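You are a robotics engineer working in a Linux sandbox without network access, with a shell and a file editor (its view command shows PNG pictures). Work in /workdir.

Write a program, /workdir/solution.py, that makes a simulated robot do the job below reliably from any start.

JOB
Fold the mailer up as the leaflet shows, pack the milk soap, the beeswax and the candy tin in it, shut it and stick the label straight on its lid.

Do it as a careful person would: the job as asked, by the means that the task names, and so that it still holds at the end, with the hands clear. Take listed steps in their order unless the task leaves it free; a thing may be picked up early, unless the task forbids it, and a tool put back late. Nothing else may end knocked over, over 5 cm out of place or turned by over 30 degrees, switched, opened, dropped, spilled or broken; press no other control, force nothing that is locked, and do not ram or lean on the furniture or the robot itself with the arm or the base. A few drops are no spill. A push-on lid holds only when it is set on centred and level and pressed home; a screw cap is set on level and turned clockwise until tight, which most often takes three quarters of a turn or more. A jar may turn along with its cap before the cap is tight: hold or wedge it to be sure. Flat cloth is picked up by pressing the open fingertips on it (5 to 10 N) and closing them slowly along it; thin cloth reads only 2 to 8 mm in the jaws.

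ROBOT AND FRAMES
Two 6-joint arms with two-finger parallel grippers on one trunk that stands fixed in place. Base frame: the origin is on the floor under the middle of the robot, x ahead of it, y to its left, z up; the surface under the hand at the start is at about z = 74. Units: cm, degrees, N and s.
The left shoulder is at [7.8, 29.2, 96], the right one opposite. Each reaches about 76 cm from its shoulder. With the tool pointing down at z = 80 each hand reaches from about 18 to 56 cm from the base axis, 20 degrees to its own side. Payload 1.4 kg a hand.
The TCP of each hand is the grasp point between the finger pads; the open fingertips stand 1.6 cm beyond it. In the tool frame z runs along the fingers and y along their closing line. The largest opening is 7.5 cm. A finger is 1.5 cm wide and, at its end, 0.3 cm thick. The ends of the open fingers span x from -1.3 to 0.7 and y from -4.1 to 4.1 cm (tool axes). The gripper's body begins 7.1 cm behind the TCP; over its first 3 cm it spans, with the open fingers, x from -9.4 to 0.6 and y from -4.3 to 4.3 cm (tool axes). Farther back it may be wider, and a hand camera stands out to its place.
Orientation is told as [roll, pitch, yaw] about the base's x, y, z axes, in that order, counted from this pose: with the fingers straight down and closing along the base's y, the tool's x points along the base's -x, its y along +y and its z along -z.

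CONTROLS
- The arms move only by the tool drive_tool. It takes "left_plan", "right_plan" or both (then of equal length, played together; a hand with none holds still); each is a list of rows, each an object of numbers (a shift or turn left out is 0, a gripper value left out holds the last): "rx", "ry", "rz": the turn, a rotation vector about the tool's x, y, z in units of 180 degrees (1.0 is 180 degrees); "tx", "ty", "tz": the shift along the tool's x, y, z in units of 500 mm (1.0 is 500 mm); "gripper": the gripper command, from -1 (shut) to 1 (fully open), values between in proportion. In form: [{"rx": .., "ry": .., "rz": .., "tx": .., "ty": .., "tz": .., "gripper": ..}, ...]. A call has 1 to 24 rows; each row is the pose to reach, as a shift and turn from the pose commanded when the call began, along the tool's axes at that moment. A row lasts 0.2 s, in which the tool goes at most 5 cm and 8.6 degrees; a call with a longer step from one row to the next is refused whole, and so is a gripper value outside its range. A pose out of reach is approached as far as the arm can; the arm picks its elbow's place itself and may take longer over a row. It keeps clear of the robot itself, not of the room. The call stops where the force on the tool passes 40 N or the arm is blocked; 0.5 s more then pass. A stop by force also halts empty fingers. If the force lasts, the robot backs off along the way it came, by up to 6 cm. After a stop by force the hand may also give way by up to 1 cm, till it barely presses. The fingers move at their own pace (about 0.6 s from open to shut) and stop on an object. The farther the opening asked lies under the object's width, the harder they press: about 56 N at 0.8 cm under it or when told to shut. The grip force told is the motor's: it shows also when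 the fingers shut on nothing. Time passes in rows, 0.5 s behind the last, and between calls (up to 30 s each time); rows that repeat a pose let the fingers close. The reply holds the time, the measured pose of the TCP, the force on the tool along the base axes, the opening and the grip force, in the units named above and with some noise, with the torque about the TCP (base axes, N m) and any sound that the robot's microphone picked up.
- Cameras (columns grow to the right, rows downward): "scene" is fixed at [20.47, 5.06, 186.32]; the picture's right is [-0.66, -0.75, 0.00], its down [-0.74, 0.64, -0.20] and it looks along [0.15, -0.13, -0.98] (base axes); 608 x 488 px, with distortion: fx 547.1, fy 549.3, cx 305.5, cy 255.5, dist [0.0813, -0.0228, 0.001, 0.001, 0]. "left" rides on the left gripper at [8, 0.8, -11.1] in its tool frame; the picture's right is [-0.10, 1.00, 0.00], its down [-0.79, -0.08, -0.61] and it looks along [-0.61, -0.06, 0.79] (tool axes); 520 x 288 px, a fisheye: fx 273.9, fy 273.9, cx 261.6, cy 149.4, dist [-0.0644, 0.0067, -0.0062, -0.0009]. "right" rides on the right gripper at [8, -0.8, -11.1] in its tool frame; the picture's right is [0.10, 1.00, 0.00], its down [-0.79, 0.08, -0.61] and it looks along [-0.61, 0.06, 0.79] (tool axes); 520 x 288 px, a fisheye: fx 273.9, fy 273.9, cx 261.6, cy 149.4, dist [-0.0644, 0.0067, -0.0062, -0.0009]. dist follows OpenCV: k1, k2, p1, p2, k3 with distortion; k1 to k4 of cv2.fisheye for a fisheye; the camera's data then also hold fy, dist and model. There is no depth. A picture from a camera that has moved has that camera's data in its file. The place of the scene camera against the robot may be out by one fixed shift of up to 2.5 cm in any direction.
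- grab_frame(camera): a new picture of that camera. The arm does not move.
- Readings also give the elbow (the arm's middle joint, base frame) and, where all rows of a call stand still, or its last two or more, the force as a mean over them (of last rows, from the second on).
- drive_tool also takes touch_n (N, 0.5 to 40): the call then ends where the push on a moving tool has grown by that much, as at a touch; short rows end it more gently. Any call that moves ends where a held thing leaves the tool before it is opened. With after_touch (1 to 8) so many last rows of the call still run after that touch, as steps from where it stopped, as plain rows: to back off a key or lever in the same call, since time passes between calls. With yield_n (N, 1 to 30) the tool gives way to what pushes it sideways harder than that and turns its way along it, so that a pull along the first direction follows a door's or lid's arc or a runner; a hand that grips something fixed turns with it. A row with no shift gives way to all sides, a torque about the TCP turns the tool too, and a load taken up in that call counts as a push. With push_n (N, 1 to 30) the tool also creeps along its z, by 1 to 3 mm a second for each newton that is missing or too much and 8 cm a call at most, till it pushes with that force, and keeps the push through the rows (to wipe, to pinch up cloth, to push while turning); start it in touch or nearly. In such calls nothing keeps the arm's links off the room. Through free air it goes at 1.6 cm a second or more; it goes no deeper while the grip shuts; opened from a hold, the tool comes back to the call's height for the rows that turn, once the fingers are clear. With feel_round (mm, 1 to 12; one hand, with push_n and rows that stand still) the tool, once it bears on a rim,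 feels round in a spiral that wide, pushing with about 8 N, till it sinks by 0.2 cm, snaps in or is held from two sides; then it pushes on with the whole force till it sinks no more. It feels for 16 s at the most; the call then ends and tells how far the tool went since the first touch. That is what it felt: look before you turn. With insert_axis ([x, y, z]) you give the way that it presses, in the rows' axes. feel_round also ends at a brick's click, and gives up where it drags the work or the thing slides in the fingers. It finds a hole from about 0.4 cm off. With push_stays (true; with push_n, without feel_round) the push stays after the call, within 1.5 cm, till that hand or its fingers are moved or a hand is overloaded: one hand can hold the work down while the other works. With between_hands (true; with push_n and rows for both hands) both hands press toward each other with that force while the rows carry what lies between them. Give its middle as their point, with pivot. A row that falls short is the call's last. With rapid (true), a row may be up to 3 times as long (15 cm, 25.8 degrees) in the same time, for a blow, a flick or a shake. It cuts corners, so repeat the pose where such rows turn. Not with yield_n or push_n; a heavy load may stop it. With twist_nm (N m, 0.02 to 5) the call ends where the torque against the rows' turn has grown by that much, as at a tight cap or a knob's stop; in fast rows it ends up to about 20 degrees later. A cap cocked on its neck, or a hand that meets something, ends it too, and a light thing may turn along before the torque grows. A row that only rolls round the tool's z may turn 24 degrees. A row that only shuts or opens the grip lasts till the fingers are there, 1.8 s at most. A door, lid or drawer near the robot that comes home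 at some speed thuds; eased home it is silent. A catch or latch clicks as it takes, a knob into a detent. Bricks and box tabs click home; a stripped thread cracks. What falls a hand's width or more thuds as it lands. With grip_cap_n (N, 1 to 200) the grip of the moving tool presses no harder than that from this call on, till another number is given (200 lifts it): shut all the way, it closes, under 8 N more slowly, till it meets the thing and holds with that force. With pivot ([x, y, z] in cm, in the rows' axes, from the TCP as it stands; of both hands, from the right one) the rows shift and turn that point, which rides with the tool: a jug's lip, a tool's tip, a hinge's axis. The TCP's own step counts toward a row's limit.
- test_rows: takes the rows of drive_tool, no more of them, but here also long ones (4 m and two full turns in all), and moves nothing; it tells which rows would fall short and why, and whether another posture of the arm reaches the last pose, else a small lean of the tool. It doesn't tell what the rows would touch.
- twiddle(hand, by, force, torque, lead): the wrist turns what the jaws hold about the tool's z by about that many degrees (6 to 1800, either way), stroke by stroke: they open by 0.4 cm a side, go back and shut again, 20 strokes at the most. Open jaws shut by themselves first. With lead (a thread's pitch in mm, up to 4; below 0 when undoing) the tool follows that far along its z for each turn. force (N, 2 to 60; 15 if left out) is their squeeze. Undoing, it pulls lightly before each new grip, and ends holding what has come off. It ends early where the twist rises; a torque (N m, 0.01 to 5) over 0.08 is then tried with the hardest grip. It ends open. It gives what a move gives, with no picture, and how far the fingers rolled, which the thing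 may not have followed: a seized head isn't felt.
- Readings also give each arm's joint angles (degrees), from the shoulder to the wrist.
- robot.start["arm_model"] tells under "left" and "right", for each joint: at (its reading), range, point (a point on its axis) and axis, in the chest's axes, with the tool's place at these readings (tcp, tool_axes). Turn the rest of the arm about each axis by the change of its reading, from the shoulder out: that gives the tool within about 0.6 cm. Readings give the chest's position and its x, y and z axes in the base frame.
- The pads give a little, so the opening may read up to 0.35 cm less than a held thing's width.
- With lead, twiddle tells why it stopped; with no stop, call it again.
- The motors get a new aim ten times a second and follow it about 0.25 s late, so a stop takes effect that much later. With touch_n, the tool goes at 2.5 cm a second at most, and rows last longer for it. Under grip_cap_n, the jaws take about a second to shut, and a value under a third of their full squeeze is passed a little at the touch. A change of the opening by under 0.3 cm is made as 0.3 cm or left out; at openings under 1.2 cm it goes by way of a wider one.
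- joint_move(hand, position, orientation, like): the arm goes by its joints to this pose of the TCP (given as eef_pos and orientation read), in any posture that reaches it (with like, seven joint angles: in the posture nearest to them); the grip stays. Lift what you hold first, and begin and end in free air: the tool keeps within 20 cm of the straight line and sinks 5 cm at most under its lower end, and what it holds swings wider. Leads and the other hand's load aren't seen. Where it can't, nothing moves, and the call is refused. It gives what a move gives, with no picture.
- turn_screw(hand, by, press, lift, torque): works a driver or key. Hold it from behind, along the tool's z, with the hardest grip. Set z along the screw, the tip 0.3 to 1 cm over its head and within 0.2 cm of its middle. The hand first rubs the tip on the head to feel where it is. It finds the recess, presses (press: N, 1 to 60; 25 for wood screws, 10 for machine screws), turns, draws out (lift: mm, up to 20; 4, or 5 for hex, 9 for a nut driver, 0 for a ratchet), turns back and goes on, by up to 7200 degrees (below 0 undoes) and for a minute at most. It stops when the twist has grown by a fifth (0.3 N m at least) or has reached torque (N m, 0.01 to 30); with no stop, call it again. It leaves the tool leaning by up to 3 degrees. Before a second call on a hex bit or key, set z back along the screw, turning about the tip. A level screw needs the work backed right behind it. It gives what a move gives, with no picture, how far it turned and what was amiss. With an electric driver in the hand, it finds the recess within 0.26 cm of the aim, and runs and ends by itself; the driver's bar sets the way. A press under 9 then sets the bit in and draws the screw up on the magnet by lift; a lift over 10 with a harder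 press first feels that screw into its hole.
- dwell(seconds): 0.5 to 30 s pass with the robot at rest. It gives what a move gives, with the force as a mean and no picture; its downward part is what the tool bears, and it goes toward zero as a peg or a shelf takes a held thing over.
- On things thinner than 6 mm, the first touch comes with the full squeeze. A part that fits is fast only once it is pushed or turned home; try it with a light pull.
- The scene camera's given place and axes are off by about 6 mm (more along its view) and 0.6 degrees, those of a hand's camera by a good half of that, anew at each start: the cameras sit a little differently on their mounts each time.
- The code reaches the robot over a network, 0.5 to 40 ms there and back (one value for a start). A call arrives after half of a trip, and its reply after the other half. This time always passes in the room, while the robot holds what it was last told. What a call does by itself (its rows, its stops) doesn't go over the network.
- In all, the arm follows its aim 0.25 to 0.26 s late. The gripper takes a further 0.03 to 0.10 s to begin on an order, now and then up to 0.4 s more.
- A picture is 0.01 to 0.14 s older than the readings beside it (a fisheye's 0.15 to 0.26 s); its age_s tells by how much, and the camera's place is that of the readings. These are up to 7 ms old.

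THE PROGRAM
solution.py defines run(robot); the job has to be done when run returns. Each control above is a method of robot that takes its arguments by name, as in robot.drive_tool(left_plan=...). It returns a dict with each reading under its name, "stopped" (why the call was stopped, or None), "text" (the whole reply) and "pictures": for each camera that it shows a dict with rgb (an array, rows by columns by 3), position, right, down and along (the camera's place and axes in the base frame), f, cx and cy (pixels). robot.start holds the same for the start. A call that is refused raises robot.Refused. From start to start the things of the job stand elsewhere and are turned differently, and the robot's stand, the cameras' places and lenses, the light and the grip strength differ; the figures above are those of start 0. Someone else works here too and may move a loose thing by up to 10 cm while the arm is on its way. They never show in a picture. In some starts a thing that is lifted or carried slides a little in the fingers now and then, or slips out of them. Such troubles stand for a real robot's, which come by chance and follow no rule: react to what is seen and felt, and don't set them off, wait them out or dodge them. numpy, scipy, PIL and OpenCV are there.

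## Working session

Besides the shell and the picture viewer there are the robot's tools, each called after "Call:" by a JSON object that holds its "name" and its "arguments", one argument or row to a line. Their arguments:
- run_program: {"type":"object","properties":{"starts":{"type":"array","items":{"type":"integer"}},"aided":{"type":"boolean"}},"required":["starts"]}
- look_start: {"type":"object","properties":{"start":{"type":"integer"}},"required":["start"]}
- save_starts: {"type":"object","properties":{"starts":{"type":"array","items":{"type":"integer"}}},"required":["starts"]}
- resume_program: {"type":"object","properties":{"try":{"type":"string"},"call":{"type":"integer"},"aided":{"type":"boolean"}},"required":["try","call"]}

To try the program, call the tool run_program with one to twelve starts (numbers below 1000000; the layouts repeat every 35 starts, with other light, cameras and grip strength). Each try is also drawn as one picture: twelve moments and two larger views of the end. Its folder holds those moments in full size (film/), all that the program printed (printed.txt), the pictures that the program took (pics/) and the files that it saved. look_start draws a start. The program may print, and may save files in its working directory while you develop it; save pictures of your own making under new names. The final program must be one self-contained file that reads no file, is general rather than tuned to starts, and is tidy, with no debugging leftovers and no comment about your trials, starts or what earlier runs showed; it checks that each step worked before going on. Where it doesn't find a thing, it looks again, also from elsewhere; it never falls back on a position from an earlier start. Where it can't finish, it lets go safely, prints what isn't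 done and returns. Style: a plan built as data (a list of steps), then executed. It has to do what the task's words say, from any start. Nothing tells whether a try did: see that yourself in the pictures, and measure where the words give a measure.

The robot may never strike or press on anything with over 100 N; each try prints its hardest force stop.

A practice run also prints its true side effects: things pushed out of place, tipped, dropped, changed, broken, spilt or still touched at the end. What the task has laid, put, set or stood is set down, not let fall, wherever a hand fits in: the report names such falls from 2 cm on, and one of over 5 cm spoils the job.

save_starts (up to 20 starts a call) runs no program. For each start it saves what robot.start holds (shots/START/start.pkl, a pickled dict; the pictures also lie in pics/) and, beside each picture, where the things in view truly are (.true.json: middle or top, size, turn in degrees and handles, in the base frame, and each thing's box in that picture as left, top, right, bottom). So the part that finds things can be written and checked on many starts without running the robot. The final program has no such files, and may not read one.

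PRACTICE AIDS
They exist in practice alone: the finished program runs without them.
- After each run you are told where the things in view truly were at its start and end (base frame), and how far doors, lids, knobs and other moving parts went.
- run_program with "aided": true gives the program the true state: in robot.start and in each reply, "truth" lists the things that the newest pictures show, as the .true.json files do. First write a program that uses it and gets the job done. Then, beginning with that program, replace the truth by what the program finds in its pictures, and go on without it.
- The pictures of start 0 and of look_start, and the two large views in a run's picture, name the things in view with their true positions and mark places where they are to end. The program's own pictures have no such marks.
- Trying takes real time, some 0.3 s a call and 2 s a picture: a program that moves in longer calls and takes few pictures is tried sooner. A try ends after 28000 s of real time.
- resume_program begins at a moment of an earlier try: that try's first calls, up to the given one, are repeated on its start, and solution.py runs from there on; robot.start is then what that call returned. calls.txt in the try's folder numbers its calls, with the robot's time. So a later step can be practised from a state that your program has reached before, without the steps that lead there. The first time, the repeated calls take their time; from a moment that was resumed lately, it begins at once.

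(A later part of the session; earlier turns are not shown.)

```bash
cd /workdir && cat src/40_scripts.py
```

```text
# ---------------------------------------------------------------- scripts

# The entries of a script:
Move = namedtuple('Move', 'goals step turn hold options')   # straight through the hands' goals
Travel = namedtuple('Travel', 'hand goal')                  # by a free path; no goal: to rest
Scoop = namedtuple('Scoop', 'hand ahead bite roll undo')    # repeated till the edge is caught
Wait = namedtuple('Wait', 'seconds')
Folded = namedtuple('Folded', 'angles')                     # where the creases should now stand
Look = namedtuple('Look', 'cameras')                        # find the mailer anew
Holding = namedtuple('Holding', 'hand least most')          # the opening must lie in this range


def both(goals, step=4.0, turn=6.5, hold=0, **options):
    return Move(goals, step, turn, hold, options)


def move(hand, *goals, **how):
    return both({hand: list(goals)}, **how)


def shifted(goal, shift):
    return goal._replace(point=goal.point + shift)


def pushing(goal, force):
    return goal._replace(force=np.array(force, float))


def placed_goal(site, goal):
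    """A goal given in the frame of a site, in the room's frame."""
    axes, origin = frame(site)
    return goal._replace(point=apply(axes, goal.point) + origin, axes=axes @ goal.axes,
                         force=apply(axes, goal.force))


def pointing(point, along, camera_side, width=0.0, force=ZERO):
    z = unit(along)
    x = unit(camera_side - dot(camera_side, z)[..., None] * z)
    axes = np.stack([x, np.cross(z, x), z], -1)
    return Goal(np.array(point, float), axes, width, np.array(force, float), ZERO)


def leaning(point, toward, tilt, width=0.0, force=ZERO):
    """Fingers down and tilted so that they point toward a bearing, the camera trailing."""
    c, s = cos_sin(np.asarray(tilt, float)[..., None])
    return pointing(point, s * heading(toward) - c * UP, -heading(toward), width, force)


def stance(origin, ahead, near):
    """Goals for a hand that works along `ahead` (u), with its camera on the `near` side (v).
    `tilt` lays the hand back against u and `lean` toward v; `finger` picks the leading (1) or
    trailing (-1) pad as the contact and `corner` a point along its end."""
    origin, basis = np.array([*origin, 0.0]), np.c_[ahead, near, UP]
    handedness = round(np.linalg.det(basis))
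    upright = np.array([[0, 1, 0], [1, 0, 0], [0, 0, -1.0]])

    def goal(u, v, z, tilt=0, lean=0, yaw=0, spin=0, width=0.0, force=ZERO, finger=0, corner=0):
        axes = rot(yaw * UP) @ rot(-tilt * Y) @ rot(-lean * X) @ rot(spin * UP) @ upright
        return Goal(origin + basis @ [u, v, z], basis @ axes * [1, handedness, 1], width,
                    basis @ force, np.array([corner, finger * width / 2 * handedness, 0]))
    return goal


def side_stance(hand, y=WALL_Y):
    return stance((0, SIGN[hand] * y), -SIGN[hand] * Y, -X)


def press(hand, goal, force, height):
    """Come down on a point from a height and bear on it."""
    return [move(hand, shifted(goal, UP * height), shifted(goal, UP)),
            move(hand, goal, pushing(goal, force), step=0.4)]


def scoop(hand, at, length, v):
    """Get a finger under a flat panel whose edge lies at u = -length: its pad lifts the edge by
    friction, and the hand then rolls back about a corner of the pad till the edge slides up it."""
    def pad(u, z, force=ZERO, pose=(7, 0, 8)):
        return at(u - length, v - 0.7, z, *pose, width=3.8, force=force, finger=-1, corner=-0.7)

    down, push = (0, 0, -4), (5, 0, 0.3)
    bite = [move(hand, pad(-1.2, 3), pad(-1.2, 1.2)),
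            move(hand, pad(-1.2, 0), pad(-1.2, 0, down), pad(0.1, 0, down), pad(0.1, 0, (5, 0, -4)),
                 pad(0.1, 0, push), pad(0.2, 1.3, push), step=0.4)]
    roll = move(hand, pad(0.2, 1.3, push, (38, 23, -2)), turn=5)
    ahead = pad(1, 0).point - pad(0, 0).point
    return [Travel(hand, pad(-1.2, 4)), Scoop(hand, ahead, bite, roll, move(hand, pad(-2, 3))),
            move(hand, at(1.5 - length, v, 1.2, 48, 10, width=3.8, finger=-1), step=0.6)]


def arc(at, v, radius, tilts, **pose):
    """Goals behind a wall that is hinged at u = 0 and stands at some angle."""
    def goal(angle, push=0.0):
        c, s = cos_sin(angle)
        return at(-radius * c - 0.45 * s, v, radius * s - 0.45 * c + CARD / 2,
                  np.interp(angle, *tilts), force=(push * s, 0, push * c), **pose)
    return goal


def swing(hand, behind, start, end, push):
    angles = np.linspace(start, end, 9)[1:]
    return move(hand, behind(start), *[behind(a, push) for a in angles], step=1.2, hold=2)


def ease_off(hand, behind, start, end):
    return move(hand, *[behind(a) for a in np.linspace(start, end, 6)], step=2)


def crease(hand, behind, start):
    """Fold a wall far over and hold it there, so that it springs back to about upright."""
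    return [swing(hand, behind, start, 131, 5.5),
            move(hand, behind(140, 10.5), behind(148, 13), step=1.2, hold=2), Wait(6),
            ease_off(hand, behind, 148, 75)]


# For the front and back walls the mailer lies across the robot, its lid to the left.
AT_FRONT, AT_BACK = stance((-WALL_X, 0), X, Y), stance((WALL_X, 0), -X, Y)
FROM_FRONT, FROM_BACK = stance((0, 0), X, Y), stance((0, 0), -X, Y)


def lift_front_wall():
    far = FROM_BACK(-10, 3, CARD, 30, spin=90, width=7.5)
    near = FROM_BACK(-1, 3, CARD, 35, spin=90, width=7.5)
    behind = arc(AT_FRONT, 3, 4.9, ([0, 60], [48, 42]), width=3.8, finger=-1)
    return [Travel('left', shifted(far, 4 * UP)), *press('left', far, (-2, 0, -16), 4),
            *scoop('right', AT_FRONT, 6.45, 3),
            move('left', far, shifted(far, 2 * UP), step=1), *press('left', near, (-2, 0, -22), 2),
            swing('right', behind, 15, 58, 5), ease_off('right', behind, 58, 20),
            move('right', *[AT_FRONT(u, 3, z, 48, width=3.8, finger=-1)
                            for u, z in ((-9, 2), (-10, 6))]),
            move('left', near, shifted(near, 5 * UP)), Folded({'front': 25})]


def hold_base():
    goal = FROM_FRONT(-2.5, 0, CARD, 54)
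    return [Travel('right', shifted(goal, 6 * UP)), *press('right', goal, (1, 0, -22), 6)]


def lift_back_wall():
    """Raise the back wall by the far end of the lid till a finger fits behind it."""
    def under_tuck(angle, push=0.0):
        sag = min(1, angle / 20)
        x, _, z = on_panel('tuck', {'back': angle, 'lid': 14 * sag, 'tuck': 4 * sag}, 26.3, 0, -0.4)
        c, s = cos_sin(angle + 16)
        return AT_BACK(WALL_X - x, 0, z, np.interp(angle, [0, 100], [48, 30]), 22, width=4.5,
                       finger=-1, force=(push * s, 0, push * c))

    return [*scoop('left', AT_BACK, 23.35, 0),
            move('left', *[under_tuck(a, 1.3) for a in np.linspace(5, 110, 12)], step=2.5, hold=2),
            move('left', *[under_tuck(a) for a in np.linspace(95, 48, 4)],
                 AT_BACK(-20, 0, 21, 40, 25, width=4.5, finger=-1), AT_BACK(-22, 0, 12, 55, 25)),
            Folded({'back': 50})]


def fold_back_wall():
    behind = arc(AT_BACK, 0, 5.3, ([40, 90, 135, 160], [62, 50, 25, 15]), lean=15)
    return [Travel('left', AT_BACK(-15, 0, 7, 62, 20)), move('left', AT_BACK(-12, 0, 6, 62, 15)),
            *crease('left', behind, 32),
            move('left', AT_BACK(-9, 0, 6, 45, 15), AT_BACK(-16, 0, 12, 35, 15)), Folded({'back': 83}),
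            move('right', *[FROM_FRONT(u, 0, z, 54) for u, z in
                            ((-2.5, 0.3), (-2.5, 1), (-6, 6), (-14, 7))], step=2.5)]


def fold_front_wall():
    inside = FROM_BACK(-2, 0, CARD, 1, 18)
    behind = arc(AT_FRONT, 0, 5.2, ([30, 130], [55, 48]))
    return [Travel('left', FROM_BACK(3, 1, 9, 3, 22)), move('left', FROM_BACK(3, 0, 3, 3, 18)),
            *press('left', inside, (-2, 0, -20), 2),
            Travel('right', AT_FRONT(-9, 0, 4, 55)), move('right', AT_FRONT(-8, 0, 1, 55)),
            *crease('right', behind, 12), move('right', AT_FRONT(-10, 0, 9, 45)),
            Folded({'front': 85}), move('left', inside, shifted(inside, 2 * UP),
                                        FROM_BACK(1, 1, 10, 3, 22))]


# From here on the mailer faces the robot, and one hand holds it by the front wall.
def wall_grip(hand, z=3.8, width=0.0):
    return stance((-WALL_X, 0), X, SIGN[hand] * Y)(0, 4, z, 0, 28, width=width)


def take_wall(hand):
    return [Travel(hand, wall_grip(hand, 10, 4)), move(hand, wall_grip(hand, width=4)),
            move(hand, wall_grip(hand), hold=3, grip_cap_n=200), Holding(hand, 0.08, 0.8)]


def bear_on_wall(hand):
    return [move(hand, wall_grip(hand), pushing(wall_grip(hand), -18 * UP), step=0.5)]


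def leave_wall(hand):
    return [move(hand, wall_grip(hand)), move(hand, wall_grip(hand, width=3), hold=2),
            move(hand, wall_grip(hand, 10, 3))]


def fold_ears(hand):
    at, script = side_stance(hand, EAR_Y), []
    for k, name, poses in ((-1, 'back', ([50, 50, 38], [15, 20, 36], [0, -8, -18])),
                           (1, 'front', ([50, 50, 48], [0, 0, 10], [0, 0, 0]))):
        def behind(angle, push=0.0, radius=4.2):
            c, s = cos_sin(angle)
            normal = np.array([s, -k * c, 0])
            point = np.array([-radius * c, k * (5.75 - radius * s), 3.3]) - 0.6 * normal
            return at(*point, *[np.interp(angle, [0, 90, 155], p) for p in poses],
                      force=push * normal)

        script += [Travel(hand, at(-11, k * 11, 4, 48, 10 - 12 * k)), move(hand, behind(-62)),
                   move(hand, *[behind(a, 2.5) for a in np.linspace(-45, 155, 12)],
                        step=1.5, hold=12),
                   move(hand, behind(120), behind(75), behind(65, radius=7), step=2.5),
                   Folded({f'{hand} {name} ear': 85})]
    return script


def right_back_wall(hand):
    """Folding the ears knocks the back wall outward; push it upright again."""
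    at = side_stance(hand, EAR_Y)
    return [Folded({'back': 68}), Travel(hand, at(-6, -14, 7, 52, 25)),
            move(hand, at(1.5, -14, 6.5, 52, 25)),
            move(hand, at(1.5, -8.6, 5.5, 54, 15), at(1.5, -6.4, 5.5, 54, 10, force=(0, 2.5, 0)),
                 step=1.5, hold=3),
            move(hand, at(1.5, -9, 5.5, 54, 15), at(-8, -9, 7, 52, 15)), Folded({'back': 87})]


def lift_side_wall(hand):
    at = side_stance(hand)
    behind = arc(at, 1, 10.5, ([0, 100], [48, 30]), lean=22, width=4.5, finger=-1)
    return [*scoop(hand, at, 13.47, 1.5), swing(hand, behind, 8, 100, 1.8),
            ease_off(hand, behind, 100, 35),
            move(hand, at(-13, 1, 8, 45, 22, width=4.5, finger=-1),
                 at(-17, 1, 7, 58, 22, width=3)), Folded({hand + ' outer': 45})]


def roll_side_wall(hand):
    """The leading finger rolls the inner wall over while the trailing one backs the outer wall."""
    at = side_stance(hand)
    behind = arc(at, 1, 10.5, ([0, 100], [58, 58]), lean=22, width=3, finger=1)
    script = [Travel(hand, at(-15, 1, 7, 58, 22, width=3)),
              move(hand, at(-12, 1, 5, 58, 22, width=3, finger=1)),
              swing(hand, behind, 32, 90, 1.8)]
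    for angle, tilt, width in ((25, 58, 7.4), (45, 54, 7.4), (70, 46, 7.4), (90, 38, 7.4),
                               (115, 28, 6.2), (135, 18, 4.8), (155, 8, 3.2), (180, 0, 0)):
        c, s = cos_sin(angle)
        push = 3 * min(1, (180 - angle) / 60)
        goal = at(0.3 + 4.6 * s - 0.2 * c if width else 0.35, 1, 6.6 + 4.6 * c, tilt, 26,
                  width=width, finger=1, force=(push * c, 0, -push * s))
        script.append(move(hand, goal, step=1.2, hold=2))
    return script + [move(hand, goal._replace(width=3), hold=2),
                     move(hand, at(0.35, 4, 10, 0, 26, width=3)), Folded(side_folded(hand))]


def click_side_wall(hand):
    top = side_stance(hand)(0.35, 0.5, 6.9, 0, 8, spin=90)
    return [Travel(hand, shifted(top, 3 * UP)), *press(hand, top, -14 * UP, 3),
            move(hand, pushing(top, -24 * UP), hold=3), move(hand, top, shifted(top, 3 * UP))]


def item_grip(y, z, width=0.0, x=0.35, lean=30):
    """An item held over the open box, its length along the mailer's x."""
    return leaning([x, y, z], 0, lean, width)


def put_in(hand, item, lean):
    y, nudged = item.place

    def at(y, z, width=0.0, x=0.35):
        return item_grip(y, z, width, x, lean)

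    script = [move(hand, at(y, 9.6, x=-1), at(y, 8), step=3), move(hand, at(y, 3), step=1.5),
              Holding(hand, item.width - 0.7, item.width + 0.5),
              move(hand, at(y, 1.05), step=0.6, hold=2),
              move(hand, at(y, 1, item.width + 0.7), hold=3),
              move(hand, at(y, 3.3, item.width + 0.7), step=1.2)]
    end = at(y, 9.5, item.width + 0.7, -1)
    if nudged != y:
        side, half = np.sign(y), item.width / 2
        beside, touching = y - side * (half + 1.5), nudged - side * (half + 0.35)
        end = at(beside, 9.5, x=-1)
        script += [move(hand, at(y, 3.4), at(beside, 3.4), hold=1),
                   move(hand, at(beside, 1.1), at(touching, 1.1), at(beside, 1.3), step=0.7)]
    return script + [move(hand, end)]


WING_SLANT = {'left': 37, 'right': 33}   # unlike, so that the wrists pass above one another


def wing_grip(hand, wing, lid, width=0.0, out=0.0, reach=3.9):
    axes, shift = fold_panels({'back': 89, 'lid': lid + 1, hand + ' wing': wing})[hand + ' wing']
    c, s = cos_sin(WING_SLANT[hand])
    along = np.array([-c, -SIGN[hand] * s, 0])
    point = np.array([LID_HINGE + 6.3, SIGN[hand] * (WING_Y + reach), 0]) - out * along
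    return pointing(axes @ point + shift, axes @ along, axes @ [-s, SIGN[hand] * c, 0], width)


def fold_wings():
    """Pinch both wings, twist them in and lower the lid by them till they are inside the walls."""
    def wings(*poses, **how):
        return both({hand: [wing_grip(hand, *pose) for pose in poses] for hand in HANDS}, **how)

    return [*[Travel(hand, wing_grip(hand, 0, -4, 3.5, reach=9.5)) for hand in HANDS],
            wings((0, -4, 3.5), step=1.2), wings((0, -4), hold=3, grip_cap_n=200),
            *[Holding(hand, 0.08, 0.8) for hand in HANDS],
            wings((15, -4), (30, -4), (45, -2), turn=5, hold=1),
            wings((60, 1), (75, 5), (88, 10), (95, 16), turn=5, hold=1),
            wings((95, 24), (95, 30), turn=5, hold=1), wings((94, 36), (92, 42), turn=5, hold=1),
            Folded({'lid': 39, 'left wing': 90, 'right wing': 90})]


def leave_wing(hand):
    return [move(hand, wing_grip(hand, 92, 42, 1.4), hold=2),
            move(hand, wing_grip(hand, 92, 42, 1.4, 4.5), step=1.5)]


def straddle(lid, tuck, radius, push=0.0, lean=10, tilt=25, above=0.0, y=0.0, width=None):
    """The right hand astride the lid's front crease, its nearer pad on the tuck flap."""
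    angles = {'back': 90, 'lid': lid, 'tuck': tuck}
    point = on_panel('tuck', angles, TUCK_HINGE + radius, y, -CARD / 2 - above)
    if width is None and tuck <= 52:
        width = 6.0
    elif width is None:
        normal = np.array([np.cos(np.radians(lid)), 0, np.sin(np.radians(lid))])
        depth = normal @ (on_panel('lid', angles, 20, 0, -CARD / 2) - point)
        width = float(np.clip(depth / np.cos(np.radians(lid - lean)), 0, 7.5))
    c, s = cos_sin(lid + tuck)
    axes = rot(-lean * Y) @ rot(tilt * X) @ np.array([[0, -1, 0], [-1, 0, 0], [0, 0, -1.0]])
    return Goal(point, axes, width, -push * np.array([c, 0, s]), Y * width / 2)


def lid_stop(x, y, z, push=0.0, toward=35, pitch=27):
    """The left fingertip on the left wall, where it bars the wing and holds the box down."""
    c, s = cos_sin(pitch)
    return pointing([x, y, z], c * heading(-toward) - s * UP, heading(-90 - toward), 0.0,
                    -push * UP)


def fold_tuck():
    """The right hand keeps the lid down while the left one becomes its stop, then folds the flap."""
    def hover(above, y):
        return straddle(42, 0, 5, tilt=45, above=above, y=y, width=2)

    def folding(lid, tuck, radius, push):
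        return straddle(lid, tuck, radius, push, np.interp(tuck, [80, 124], [10, 20]),
                        np.interp(tuck, [0, 60], [40, 25]))

    script = [*leave_wing('right'),
              move('right', shifted(wing_grip('right', 92, 42, 1.4, 4.5), -8 * Y),
                   hover(2, -12), hover(2, -2)), move('right', hover(0.5, -2), step=1),
              *leave_wing('left'), move('left', lid_stop(-6, 12.5, 9.5, toward=40)),
              move('left', lid_stop(-5.6, 9, 8.2), lid_stop(-4.3, 7.2, 7.5),
                   lid_stop(-3.5, 6.9, 6.4), lid_stop(-3.5, 6.9, 6.4, 12), step=0.6),
              move('right', folding(42, 0, 5.1, 1), folding(46, 8, 5.1, 3.5), step=0.7, hold=1)]
    return script + [move('right', folding(46, *stage), step=0.7, hold=1) for stage in (
        (22, 5.1, 5.5), (36, 5.1, 6), (50, 5, 6.5), (65, 4.9, 6.5), (80, 4.7, 6), (95, 4.5, 5),
        (112, 4.2, 4))]


def shut_lid():
    """With flap and lid between the fingers, lower the flap into the box and press the lid home."""
    def lowering(lid, tuck, push):
        goal = straddle(lid, tuck, 4, lean=max(20, lid + tuck / 2 - 92))
        return pushing(goal, -push * UP)

    def on_lid(lid, width, lean, push):
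        point = on_panel('lid', {'back': 90, 'lid': lid}, LID_HINGE + 8.2, 0, -CARD / 2)
        return Goal(point, straddle(lid, 0, 0, lean=lean).axes, width, -push * UP, -Y * width / 2)

    lowered = [(50, 122), (55, 122), (60, 120), (64, 118)]
    pressed = [(65, 5.1, 18, 3), (68, 6, 8, 3.5), (74, 7.4, 0, 4), (82, 7.4, 0, 5), (90, 7.4, 0, 6),
               (90, 7.4, 0, 14)]
    return [move('right', lowering(46, 122, 2), hold=1),
            move('left', lid_stop(-3.6, 6.9, 6.4), lid_stop(-4.6, 7.6, 7.3),
                 lid_stop(-5.4, 9.8, 8.2), lid_stop(-4, 16, 10, 0, 30, 35), step=1),
            *[move('right', lowering(*stage, 3.5), step=0.6, hold=1) for stage in lowered],
            *[move('right', on_lid(*stage), step=0.6, hold=2) for stage in pressed],
            move('right', on_lid(90, 7.4, 0, 0), shifted(on_lid(90, 7.4, 0, 0), 4 * UP)),
            Folded(SHUT_BOX)]


def label_grip(x, z, pitch, camera_side, width=0.0, back=0.0):
    """Fingers above and below the near end of a label that lies along x."""
    c, s = cos_sin(pitch)
    along = c * X - s * UP
    return pointing(np.array([x, 0, z]) - back * along, along, camera_side * Y, width)


def peel_label(pitch, camera_side, pull):
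    """In the frame of the label on its feeder."""
    def grip(x=0.0, z=0.0, width=0.0, back=0.0):
        return label_grip(x - 3, FEEDER_SIZE[2] + z, pitch, camera_side, width, back)

    return [Travel('right', grip(0, 2, 3, 6)),
            move('right', grip(0, 0, 3, 3), grip(width=3), step=1, hold=1),
            move('right', grip(), hold=4, grip_cap_n=200),
            move('right', grip(-0.5, 0.5), grip(-1.5, 1), grip(-1.5 - 0.3 * pull, 2.5),
                 grip(-1.5 - pull, 5), grip(-1.5 - pull, 9), step=1)]


def dab(x, y, z=0.0, width=0.0):
    return leaning([x, y, LID_TOP + z], -90, 36, width)


def lay_label(pitch, camera_side):
    """Set the label's far end on the lid, lay it down, hold it there and slide the fingers off."""
    def grip(x, z, width=0.0):
        return label_grip(x, LID_TOP + z, pitch, camera_side, width)

    c, s = cos_sin(pitch + 7)
    x, z = 4.3 - 7.7 * c, 7.7 * s
    upward = np.array([np.sin(np.radians(pitch)), 0, np.cos(np.radians(pitch))])
    opened = shifted(grip(-2.9, 1, 1.3), 0.6 * upward)
    return [Travel('right', grip(x, z + 3)),
            move('right', grip(x, z), grip(x, z - 1.2), grip(-2.4, 2.2), grip(-2.9, 1),
                 step=0.7, hold=1),
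            Travel('left', dab(3, 0, 3)), *press('left', dab(3, 0), -6 * UP, 3),
            move('right', opened, hold=3), move('right', shifted(opened, -4.5 * X), step=0.6),
            move('right', shifted(opened, 4 * UP - 6 * X)), Travel('right', None),
            move('left', dab(3, 0), dab(3, 0, 2))]


def press_label():
    script = [Travel('left', dab(2, 0, 2.5, 3.4))]
    for x, y in product((2, -2), (-2.2, 0, 2.2)):
        on, over = dab(x, y, 0, 3.4), dab(x, y, 1.3, 3.4)
        script.append(move('left', over, on, pushing(on, -10 * UP), on, over, step=0.8))
    return script + [move('left', dab(-2, 2.2, 4, 3.4))]
```

```bash
cd /workdir && cat src/50_planner.py; cat tools/lib.py
```

```text
# ---------------------------------------------------------------- rehearsing and placing

def stack(goals):
    return Goal(*map(np.array, zip(*goals)))


def interpolate(starts, goals, step, turn):
    """Tracks of equal length from each hand's start through its goals."""
    tracks, starts = {hand: [] for hand in goals}, dict(starts)
    for ends in zip(*goals.values()):
        legs, count = [], 1
        for hand, b in zip(goals, ends):
            a, starts[hand] = starts[hand], b
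            if a.width == b.width:
                a = a._replace(point=a.point + a.axes @ (b.offset - a.offset), offset=b.offset)
            spin = turn_between(a.axes, b.axes)
            count = max(count, norm(b.point - a.point) / step, norm(spin) / turn,
                        norm(b.force - a.force) / 4, abs(b.width - a.width) / 2)
            legs.append((hand, a, b, spin))
        for f in np.linspace(0, 1, int(np.ceil(count - 1e-6)) + 1)[1:]:
            for hand, a, b, spin in legs:
                mixed = Goal(*[p + f * (q - p) for p, q in zip(a, b)])
                tracks[hand].append(mixed._replace(axes=a.axes @ rot(f * spin)))
    return tracks


def moments(script):
    """Where the hands are in the course of a script, without those that differ little."""
    now, kept = {}, []

    def note():
        last = kept[-1] if kept else {}
        if now and (set(now) != set(last) or any(
                norm(g.point - last[h].point) + norm(turn_between(g.axes, last[h].axes)) / 4
                + norm(g.force - last[h].force) / 2 > 2 for h, g in now.items())):
            kept.append(dict(now))

    for entry in script:
        if isinstance(entry, Travel):
            now[entry.hand] = entry.goal
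            now = {hand: goal for hand, goal in now.items() if goal}
            note()
        moves = entry.bite + [entry.roll] if isinstance(entry, Scoop) else [entry]
        for goals in [m.goals for m in moves if isinstance(m, Move)]:
            tracks = interpolate({h: now.get(h, goals[h][0]) for h in goals}, goals, 2, 8)
            for row in zip(*tracks.values()):
                now.update(zip(tracks, row))
                note()
    return kept


def block_distance(points, site, size):
    """Distance of points from a block that stands on the table."""
    axes, origin = frame(site)
    local = (points - origin) @ axes - UP * size[2] / 2
    return norm(np.maximum(abs(local) - np.divide(size, 2), 0))


class Room:
    """What the arms and the mailer have to keep clear of, and the reckoning of how well they do.
    Every `slack` is a margin in about cm: below zero the thing cannot be done."""
    TRUNK_FRONT, TRUNK_TOP = 16.6, 86.0

    def __init__(self):
        self.arms = {hand: Arm(hand) for hand in HANDS}
        self.near, self.right, self.left = 0.0, -80.0, 80.0
        self.leaflet = np.array([200.0, 0, 0])   # the middle of its foot, and the foot's slope
        self.label = None

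    def distance(self, points):
        """Distance of points from the feeder, the leaning leaflet and the walls."""
        x, y, z = np.moveaxis(points - [*self.leaflet[:2], TABLE], -1, 0)
        leaflet = np.maximum(0.87 * (self.leaflet[2] * y - x) + 0.45 * z, abs(y) - 23)
        distance = np.minimum(leaflet, 68 - abs(points[..., 1]))
        if self.label is None:
            return distance
        feeder = self.label + np.r_[heading(self.label[2])[:2] * (FEEDER_BEHIND_LABEL - 1.2), 0]
        return np.minimum(distance, block_distance(points, feeder, FEEDER_SIZE + 2.4 * X))

    def clearance(self, hull, parts=slice(None)):
        along = np.linspace(0, 1, 4)[:, None]
        points = hull[..., :1, :] + along * (hull[..., 1:, :] - hull[..., :1, :])
        around = (self.distance(points).min(-1) - HULL_RADIUS)[..., parts].min(-1)
        above = (hull[..., 2].min(-1) - TABLE - HULL_RADIUS)[..., PAST_FINGERS].min(-1)
        return np.minimum(around - 0.5, above + 0.5)

    def trunk_clearance(self, hull):
        outside = np.maximum(hull[..., 0] - self.TRUNK_FRONT, hull[..., 2] - self.TRUNK_TOP)
        return (outside.min(-1) - HULL_RADIUS).min(-1)

    def hand_slack(self, hand, goal, parts=slice(None)):
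        """The slack of one arm at goals in the room's frame, and its true and commanded hulls."""
        arm = self.arms[hand]
        q, reach = arm.joints(goal)
        sent = q + arm.preload(q, goal)
        true, told = arm.hull(arm.posture(q), goal.width), arm.hull(arm.nominal(sent), goal.width)
        bent = (np.minimum(q, sent)[..., 2] - FOREARM_KINK - 12) / 6
        off_table = goal.point[..., 0] - self.near - 0.5 + 5 * np.maximum(
            goal.point[..., 2] - TABLE - 1, 0)
        slacks = [reach + 0.5, bent, (joint_slack(sent) - 1) / 3, (joint_slack(q) - 1) / 3,
                  self.clearance(true, parts), self.trunk_clearance(told), off_table]
        return np.min(np.broadcast_arrays(*slacks), 0), true, told

    def slack(self, rows, sites, parts=slice(None)):
        """The slack of a script's moments with its frame at each of the sites."""
        sites = np.atleast_2d(np.asarray(sites, float))
        if len(sites) > 100:
            return np.concatenate([self.slack(rows, some, parts)
                                   for some in np.array_split(sites, len(sites) // 60 + 1)])
        slack, hulls = np.full(len(sites), np.inf), []
        for hand in HANDS:
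            present = [row for row in rows if hand in row]
            if present:
                goals = placed_goal(sites[:, None], stack([row[hand] for row in present]))
                own, true, told = self.hand_slack(hand, goals, parts)
                shared = [len(row) == 2 for row in present]
                slack = np.minimum(slack, own.min(1))
                hulls.append((true[:, shared], told[:, shared]))
        alive = slack > -1
        if len(hulls) == 2 and hulls[0][0].size and alive.any():
            for left, right in zip(*hulls):
                gap = hull_gap(left[alive], right[alive]).min(1)
                slack[alive] = np.minimum(slack[alive], gap + 0.3)
        return slack

    def mailer_slack(self, angles, sites):
        """How well the mailer stands on the table at the sites, clear of the things round it."""
        points = at_site(sites, surface_points(angles, 4.0))
        base = at_site(sites, np.c_[PANELS['base'].outline, np.zeros(4)])
        return np.minimum(self.distance(points).min(-1) - 0.7, base[..., 0].min(-1) - self.near)


import pickle,glob,json,sys,time,os
for _f in sorted(glob.glob('/workdir/src/[0-9]*.py')): exec(compile(open(_f).read(),_f,'exec'))
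np.set_printoptions(precision=2,suppress=True,linewidth=200)
EDGE=dict(enumerate([20.5,15,26.5,30,18,15.5,20.5,19.5,25.5,15.5,17.5,20.5,29,21,19,15.5,34.5,16,19.5,30.5,25,30,25.5,20.5,28.5,14.5,35.5,19.5,18.5,31,30,29.5,29.5,14,25]))
RIGHT=dict(enumerate([-70,-70,-57,-66,-65,-60,-62,-66,-61,-72,-60,-66,-54,-56,-65,-63,-55,-62,-57,-61,-57,-71,-62,-60,-75,-72,-65,-60,-63,-76,-76,-75,-58,-55,-60]))
def truth(s):
    T={}
    for c in ['scene','left','right']:
        for t in json.load(open(f'/workdir/shots/{s}/pics/000_{c}.true.json'))['things']: T[t['name']]=t
    return T
def start(s): return pickle.load(open(f'/workdir/shots/{s}/start.pkl','rb'))
def tsite(t,d=90): return np.array([*t['centre'][:2],wrap(t['yaw']+d)])
def troom(s):
    r=Room(); d=start(s)['pictures']['scene']; P=Picture(d,*camera_pose(d)); find_table(P,r); find_leaflet(P,r,tsite(truth(s)['mailer'])); r.label=tsite(truth(s)['label']); return r
def reading(L,h):
    axes=Rotation.from_euler('xyz',L[h+'_orientation'],degrees=True).as_matrix()@LEVEL; return np.array(L[h+'_eef_pos'])+1.6*axes[:,2],axes
def seat(arm,h,s):
    S=start(s); tip,axes=reading(S,h); p,R=camera_pose(S['pictures'][h]); arm.seat,arm.seat_axes=(p-tip)@axes,axes.T@R
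ERR=np.array([1,1.3,1.3,2.8,1,2.8,.8,.4,.4,.3,.6,.4,.2,.4,.3,.2,.1])
def randerr(r,seed):
    g=np.random.default_rng(seed)
    for h in HANDS: r.arms[h].error=g.normal(size=17)*ERR*(1 if h=='right' else .6); r.arms[h].error[10]-=.5
    return r
def scene(s):
    d=start(s)['pictures']['scene']; P=Picture(d,*camera_pose(d)); r=Room(); find_table(P,r); P.keep_to_table(r)
    site,pose,n=seat_scene_camera(P,find_blank(P)[0]); P=Picture(d,*pose); find_table(P,r); find_leaflet(P,r,site); P.keep_to_table(r); T=tsite(truth(s)['mailer'])
    def tog(t):
        p=(np.r_[t[:2],74]-frame(T)[1])@frame(T)[0]; return np.r_[at_site(site,p[None])[0,:2],t[2]+wrap(site[2]-T[2])]
    return P,r,site,tog
```

```bash
cd /workdir && cat src/60_vision.py
```

```text
# ---------------------------------------------------------------- seeing

CELL = 0.5
GRID = np.stack(np.meshgrid(np.arange(10, 100, CELL), np.arange(-80, 80, CELL), [TABLE],
                            indexing='ij'), -1)[:, :, 0]
Shape = namedtuple('Shape', 'points tangents normals')
RIMS = [trace_outline(panel.outline, 0.8) for panel in PANELS.values()]
RIM_POINTS, RIM_TANGENTS, RIM_CORNERS = map(np.concatenate, zip(*RIMS))
RIM_PANEL = np.repeat(np.arange(len(RIMS)), [len(rim[0]) for rim in RIMS])
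RIM_SPLITS = np.flatnonzero(np.diff(RIM_PANEL)) + 1


def ramp(value, zero, one):
    return np.clip((value - zero) / (one - zero), 0, 1)


def mailer_shape(site, angles):
    placed, (turn, origin) = fold_panels(angles), frame(site)
    axes, shifts = map(np.array, zip(*[placed[name] for name in PANELS]))
    axes, shifts = (turn @ axes)[RIM_PANEL], (shifts @ turn.T + origin)[RIM_PANEL]
    return Shape(apply(axes, RIM_POINTS) + shifts, apply(axes, RIM_TANGENTS), axes[..., 2])


def camera_pose(data):
    axes = np.stack([data['right'], data['down'], data['along']], -1)
    return np.array(data['position'], float), Rotation.from_matrix(axes).as_matrix()


class Picture:
    """A picture with its camera's pose. Colours are log ratios against the table's green, so
    that the light and the camera's cast drop out: `red` and `blue` to green, and `light`."""

    def __init__(self, data, position, axes):
        self.lens, self.position, self.axes = data, position, axes
        rgb = cv2.GaussianBlur(data['rgb'].astype(np.float32), (0, 0), 0.8) + 4
        red, green, blue = np.moveaxis(np.log(rgb), -1, 0)
        tones = np.stack([red - green, blue - green, green], -1)
        table = self.table_tone(tones)
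        self.red, self.blue, self.light = np.moveaxis(tones - table, -1, 0)
        self.warmth = rgb[..., 0] - np.exp(table[0] - table[1] + 0.28) * rgb[..., 2]
        lit, grey = ramp(self.light, -1.3, -0.9), ramp(self.red + self.blue, 0.12, 0.2)
        brown = self.red - self.blue
        self.green = lit * (1 - grey) * ramp(self.red, 0.16, 0.1) * ramp(self.blue, -0.26, -0.18)
        self.white = grey * ramp(self.light, 0.08, 0.2) * ramp(self.blue, -0.13, -0.07)
        self.card = lit * ramp(brown, 0.28, 0.38) * ramp(self.blue, -0.04, -0.1)
        self.evidence = self.card - self.green - 0.3 * self.white

    def table_tone(self, tones):
        seen = self.sample(tones, GRID[30:130:3, 60:-60:3], np.nan).reshape(-1, 3)
        seen = seen[(seen[:, 0] < 0) & (seen[:, 2] > 3.2)]
        if len(seen) < 20:
            raise Trouble('the table is not in view')
        tone = np.median(seen[seen[:, 0] <= np.percentile(seen[:, 0], 60)], 0)
        for _ in range(4):
            near = norm((seen - tone) / [0.08, 0.08, 0.5])
            tone = np.median(seen[near <= max(1.2, near.min())], 0)
        return tone

    def project(self, points):
        x, y, z = np.moveaxis((points - self.position) @ self.axes, -1, 0)
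        lens, k = self.lens, self.lens['dist']
        if lens['model'] == 'fisheye':
            radius = np.hypot(x, y) + 1e-9
            angle = np.arctan2(radius, z)
            scale = angle / radius * np.polyval([*k[3::-1], 1], np.minimum(angle, 1.25) ** 2)
            u, v = x * scale, y * scale
        else:
            x, y = x / z, y / z
            r2 = np.minimum(x * x + y * y, 1)
            scale = np.polyval([k[4], k[1], k[0], 1], r2) + 2 * (k[2] * y + k[3] * x)
            u, v = x * scale + k[3] * r2, y * scale + k[2] * r2
        return np.stack([lens['f'] * u + lens['cx'], lens['fy'] * v + lens['cy']], -1)

    @staticmethod
    def at_pixels(image, pixels, outside=0.0):
        return cv2.remap(image.astype(np.float32, copy=False), pixels.astype(np.float32), None,
                         cv2.INTER_LINEAR, borderValue=[outside] * 4)

    def sample(self, image, points, outside=0.0):
        return self.at_pixels(image, self.project(points), outside)

    def mask(self, polygons):
        mask = np.zeros(self.red.shape, np.uint8)
        for pixels in polygons:
            cv2.fillPoly(mask, [np.round(pixels * 16).astype(np.int32)], 1, shift=4)
        return mask

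    def keep_to_table(self, room):
        """The floor has the colour of card, so what lies beyond the table's rim says nothing."""
        rim = trace_outline([(room.near + 0.5, room.right), (110, room.right), (110, room.left),
                             (room.near + 0.5, room.left)], 3.0)[0] + TABLE * UP
        self.evidence *= self.mask([self.project(rim)])

    def silhouette(self, shape):
        return self.mask(np.split(self.project(shape.points), RIM_SPLITS))

    def overlap(self, shape):
        return float(np.sum(self.evidence, where=self.silhouette(shape) > 0))

    def edges(self, shape, reach):
        """Pair the shape's outline with the card's edges found within so many pixels of it:
        rim indices, shifts onto the card's face, the edges' pixels and their normals."""
        pixels, mask = self.project(shape.points), self.silhouette(shape)
        normals = unit(self.project(shape.points + 0.1 * shape.tangents) - pixels) @ [[0, 1], [-1, 0]]
        behind, before = self.at_pixels(mask, pixels[:, None] + [[-3], [3]] * normals[:, None]).T
        index = np.flatnonzero((abs(behind - before) > 0.8) & ~RIM_CORNERS)
        if not len(index):
            return index, np.zeros((0, 3)), np.zeros((0, 2)), np.zeros((0, 2))
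        normals = normals[index] * np.sign(behind - before)[index, None]
        lift = shape.normals[index] * CARD / 2
        moved = self.project(shape.points[index] + lift) - pixels[index]
        outward = np.sign(dot(moved, normals))[:, None]
        pixels, offsets = pixels[index] + outward * moved, np.arange(-reach - 3, reach + 3.1, 0.5)
        lines = pixels[:, None] + offsets[:, None] * normals[:, None]
        warmth, evidence = self.at_pixels(self.warmth, lines), self.at_pixels(self.evidence, lines)
        drop = warmth[:, 3:-7] - warmth[:, 7:-3]
        a, b, c, offsets = drop[:, :-2], drop[:, 1:-1], drop[:, 2:], offsets[6:-6]
        peak = (b > 6) & (b > a) & (b >= c) & (evidence[:, :-12] > 0.5) & (evidence[:, 12:] < -0.2)
        best = np.arange(len(b)), np.argmax(b * peak * (1 - 0.3 * abs(offsets) / reach), 1)
        a, b, c, good = a[best], b[best], c[best], peak[best]
        found = offsets[best[1]] + 0.25 * (a - c) / np.minimum(a - 2 * b + c, -1e-6)
        return (index[good], (outward * lift)[good], (pixels + found[:, None] * normals)[good],
                normals[good])


def align(pictures, shape_of, prior, reaches, start=None):
    """Fit the parameters of a shape to the edges in the pictures. Gives them, their information
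    and how many points of the outline lie on an edge."""
    x = np.zeros(len(prior)) if start is None else start
    for reach in reaches:
        pairs = [picture.edges(shape_of(x), reach) for picture in pictures]

        def misses(x):
            points = shape_of(x).points
            return np.concatenate([dot(picture.project(points[index] + lift) - pixels, normals)
                                   for picture, (index, lift, pixels, normals)
                                   in zip(pictures, pairs)])

        x, information = fit(misses, prior, max(0.7, reach / 4), x, 2)
    return x, information, int(np.sum(abs(misses(x)) < 1.2))


def locate_mailer(pictures, site, angles, free=()):
    """The mailer's site, the angles of the `free` creases, and the share of its silhouette that
    the pictures gainsay. The search starts from what is expected."""
    def state(x):
        return site + x[:3], {**angles, **{name: angles.get(name, 0) + change
                                           for name, change in zip(free, x[3:])}}

    def score(x):
        shape = mailer_shape(*state(x))
        return sum(picture.overlap(shape) for picture in pictures) - 0.3 * abs(x[3:]).sum()

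    x = climb(score, np.zeros(3 + len(free)), [2, 2, 4] + len(free) * [0], 3)[0]
    for k, name in 2 * list(enumerate(free, 3)):
        trials = np.tile(x, (10, 1))
        trials[1:, k] = np.arange(0, 121, 15) - angles.get(name, 0)
        x = max(trials, key=score)
    x = climb(score, x, [1, 1, 2] + len(free) * [8], 3)[0]
    settled = x.copy()
    x = settled + align(pictures, lambda change: mailer_shape(*state(settled + change)),
                        [0.5, 0.5, 1.5] + len(free) * [2.0], (4, 3, 2))[0]
    shape = mailer_shape(*state(x))
    inside = np.concatenate([picture.evidence[cv2.erode(picture.silhouette(shape), None) > 0]
                             for picture in pictures])
    return *state(x), (np.sum(inside < -0.5) + 50) / (np.sum(abs(inside) > 0.5) + 50)


def resect(picture, site, prior):
    """The shift and turn, about the site, that take the flat blank to where the picture shows
    it; their information; and the number of edge points that agree."""
    flat, centre = mailer_shape(site, FLAT), frame(site)[1]

    def shape_of(x):
        turn = rot(x[3:])
        return Shape((flat.points - centre) @ turn.T + centre + x[:3], flat.tangents @ turn.T,
                     flat.normals @ turn.T)

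    x = climb(lambda x: picture.overlap(shape_of(x)), np.zeros(6), [2, 2, 1, 0, 0, 4], 3)[0]
    return align([picture], shape_of, prior, (12, 8, 5, 3, 3), x)


def seat_scene_camera(picture, site):
    """The blank's site, and the pose of the fixed camera set right by the blank's known size.
    What this camera then shows is the room's frame; the arms are calibrated to it."""
    x, _, agreeing = resect(picture, site, [5, 5, 2.5, 0.4, 0.4, 10])
    site = site + x[[0, 1, 5]]
    centre, back = frame(site)[1], rot(np.r_[x[3:5], 0]).T
    return site, (back @ (picture.position - centre - x[2] * UP) + centre, back @ picture.axes), agreeing


def best_placement(evidence, outlines, bearings, margin=0.0):
    """The site at which outlines cover the most evidence, given on the grid, and its mean there
    less that in a margin round them."""
    size = int((max(norm(np.array(outline)).max() for outline in outlines) + margin) / CELL) + 2
    best = -np.inf, None
    for angle in bearings:
        inside = np.zeros((2 * size + 1,) * 2, np.float32)
        for outline in outlines:
            cells = np.array(outline) @ rot(angle * UP)[:2, :2].T / CELL + size
            cv2.fillPoly(inside, [np.round(cells[:, ::-1] * 16).astype(np.int32)], 1, shift=4)
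        around = cv2.dilate(inside, None, iterations=int(margin / CELL)) - inside
        stencil = inside / inside.sum() - around / max(around.sum(), 1)
        scores = cv2.filter2D(evidence, -1, stencil, borderType=cv2.BORDER_CONSTANT)
        cell = np.unravel_index(scores.argmax(), scores.shape)
        best = max(best, (scores[cell], (*GRID[cell][:2], angle)), key=lambda pair: pair[0])
    return np.array(best[1]), best[0]


def find_blank(picture):
    outlines = [panel.outline for panel in PANELS.values()]
    return best_placement(picture.sample(picture.evidence, GRID), outlines, range(-180, 180, 5))


def find_table(picture, room):
    green = ndimage.binary_opening(picture.sample(picture.green, GRID) > 0.5, np.ones((3, 3)))
    rows, columns = (np.flatnonzero(green.sum(axis) * CELL > 8) for axis in (1, 0))
    if not (len(rows) and len(columns)):
        raise Trouble('the table is not in view')
    room.near, (room.right, room.left) = GRID[rows[0], 0, 0], GRID[0, columns[[0, -1]], 1]


def find_leaflet(picture, room, blank):
    """The leaflet is the largest pale patch at the back of the table; fit a line to its foot."""
    covered = cv2.dilate(picture.silhouette(mailer_shape(blank, FLAT)), None, iterations=4)
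    pale = picture.sample((1 - picture.green) * (picture.light > 0) * (1 - covered), GRID) > 0.5
    pale &= (abs(GRID[..., 0] - room.near - 49) < 11) & (abs(GRID[..., 1]) < 45)
    patches, count = ndimage.label(ndimage.binary_opening(pale, np.ones((2, 5))))
    if count:
        patch = patches == 1 + np.bincount(patches.ravel())[1:].argmax()
        x, y = np.where(patch, GRID[..., 0], np.inf).min(0), GRID[0, :, 1]
        x, y = x[x < x.min() + 8] - CELL / 2, y[x < x.min() + 8]
        line = fit(lambda k: np.median(x) + k[0] + k[1] * (y - y.mean()) - x, [5, 1], 0.4)[0]
        room.leaflet = np.array([np.median(x) + line[0], y.mean(), line[1]])


def footprint(length, width):
    """The outline of a thing that is round where length and width are the same."""
    if length == width:
        return heading(np.arange(0, 360, 20.0))[:, :2] * length / 2
    return np.array([(1, 1), (1, -1), (-1, -1), (-1, 1)]) * [length / 2, width / 2]


def fit_face(evidences, outline, heights, site):
    """Refine the site of a thing by its outline at these heights in (picture, evidence) pairs."""
    rim = trace_outline(outline, 1.5)[0]
    points = np.concatenate([rim + height * UP for height in heights])

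    def score(site):
        total = 0.0
        for picture, evidence in evidences:
            hull = cv2.convexHull(picture.project(at_site(site, points)).astype(np.float32))
            total += np.sum(evidence, where=picture.mask([hull[:, 0]]) > 0)
        return total

    return climb(score, site, [0.8, 0.8, 8], 5)[0]


def item_colour(picture, name, table_light):
    red, blue = picture.red, picture.blue
    if name == 'candy tin':
        return ramp(red + blue, 0.42, 0.52) * ramp(red, 0.28, 0.38) * ramp(picture.light, -1.8, -1.4)
    if name == 'beeswax':
        return ramp(blue, -0.36, -0.46) * ramp(red + blue, 0, -0.1)
    return picture.green * ramp(picture.light - table_light, 0.12, 0.25)


def find_item(picture, name, where):
    """The site of an item within the cells `where` of the grid, or None."""
    item = ITEMS[name]
    top, outline = GRID + item.height * UP, footprint(item.length, item.width)
    light = picture.sample(picture.light * picture.green, top)
    background = cv2.medianBlur(np.uint8(np.clip(128 + 100 * light, 0, 255)), 35) / 100 - 1.28
    colour = picture.sample(item_colour(picture, name, -np.inf), top) * where
    if name == 'milk soap':
        colour *= ramp(light - background, 0.12, 0.25)
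    else:
        colour = cv2.morphologyEx(colour, cv2.MORPH_CLOSE, np.ones((9, 9), np.uint8))
    bearings = [0] if item.length == item.width else range(-90, 90, 10)
    site, score = best_placement(colour, [outline], bearings, 1.0)
    if score < 0.35:
        return None
    cell = np.unravel_index(norm(GRID[..., :2] - site[:2]).argmin(), where.shape)
    own = item_colour(picture, name, background[cell])
    evidence = 2 * own - np.maximum(own, picture.green + picture.card)
    heights = [item.height] if name == 'milk soap' else [0.3, item.height]
    return fit_face([(picture, evidence)], outline, heights, site)


def find_label(picture, where):
    """The site of the label on its dark feeder, its x pointing from the free end to the feeder."""
    top, outline = GRID + FEEDER_SIZE[2] * UP, footprint(*LABEL_SIZE)
    white = cv2.morphologyEx(picture.sample(picture.white, top), cv2.MORPH_CLOSE, np.ones((4, 4)))
    dark = picture.sample(ramp(picture.light, -0.3, -0.6), top)
    beside_dark = cv2.blur(dark, (25, 25)) > 0.12
    site, score = best_placement(white * (where & beside_dark), [outline], range(-90, 90, 10), 1.5)
    if score < 0.45:
        return None
    evidence = 2 * ramp(picture.light, -0.1, 0.3) * (1 - picture.green) - 1
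    site = fit_face([(picture, evidence)], outline, [FEEDER_SIZE[2]], site)
    ends = at_site(site, np.array([[(k * 7, y, FEEDER_SIZE[2]) for y in range(-4, 5)]
                                   for k in (1, -1)]))
    ahead, behind = picture.sample(picture.light, ends).mean(1)
    return site if ahead < behind else site + [0, 0, 180]


# A hand camera's sight of the flat blank: the joint readings, the blank's place and turn in the
# camera's axes, its middle in the room, and the weights of a miss.
Sight = namedtuple('Sight', 'q place turn centre weights')
ERROR_SPREAD = [1.5, 2, 2, 4, 2, 4, 1.5, 1.5, 1, 1, 1] + 3 * [0.5] + 3 * [0.4]


def sight_of_blank(picture, q, site):
    x, information, agreeing = resect(picture, site, 3 * [3] + 3 * [6])
    if agreeing < 50:
        return None
    centre = frame(site)[1]
    spread = np.linalg.inv(information) + np.diag(3 * [0.1 ** 2] + 3 * [0.2 ** 2])
    return Sight(q, (centre + x[:3] - picture.position) @ picture.axes, picture.axes.T @ rot(x[3:]),
                 centre, np.linalg.inv(np.linalg.cholesky(spread)))


def calibrate(arm, sights):
    """Set the arm's error from its sights; gives how many of them bear it out."""
    q, place, turn, centre, weights = map(np.array, zip(*sights))

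    def misses(error):
        position, axes = arm.camera(q, error)
        return apply(weights, np.c_[position + apply(axes, place) - centre,
                                    turn_between(np.eye(3), axes @ turn)])

    for scale in (np.inf, 6, 2.5):
        arm.error = fit(lambda error: misses(error).ravel(), ERROR_SPREAD, scale, arm.error, 3)[0]
    return int(np.sum(norm(misses(arm.error)) < 5))
```

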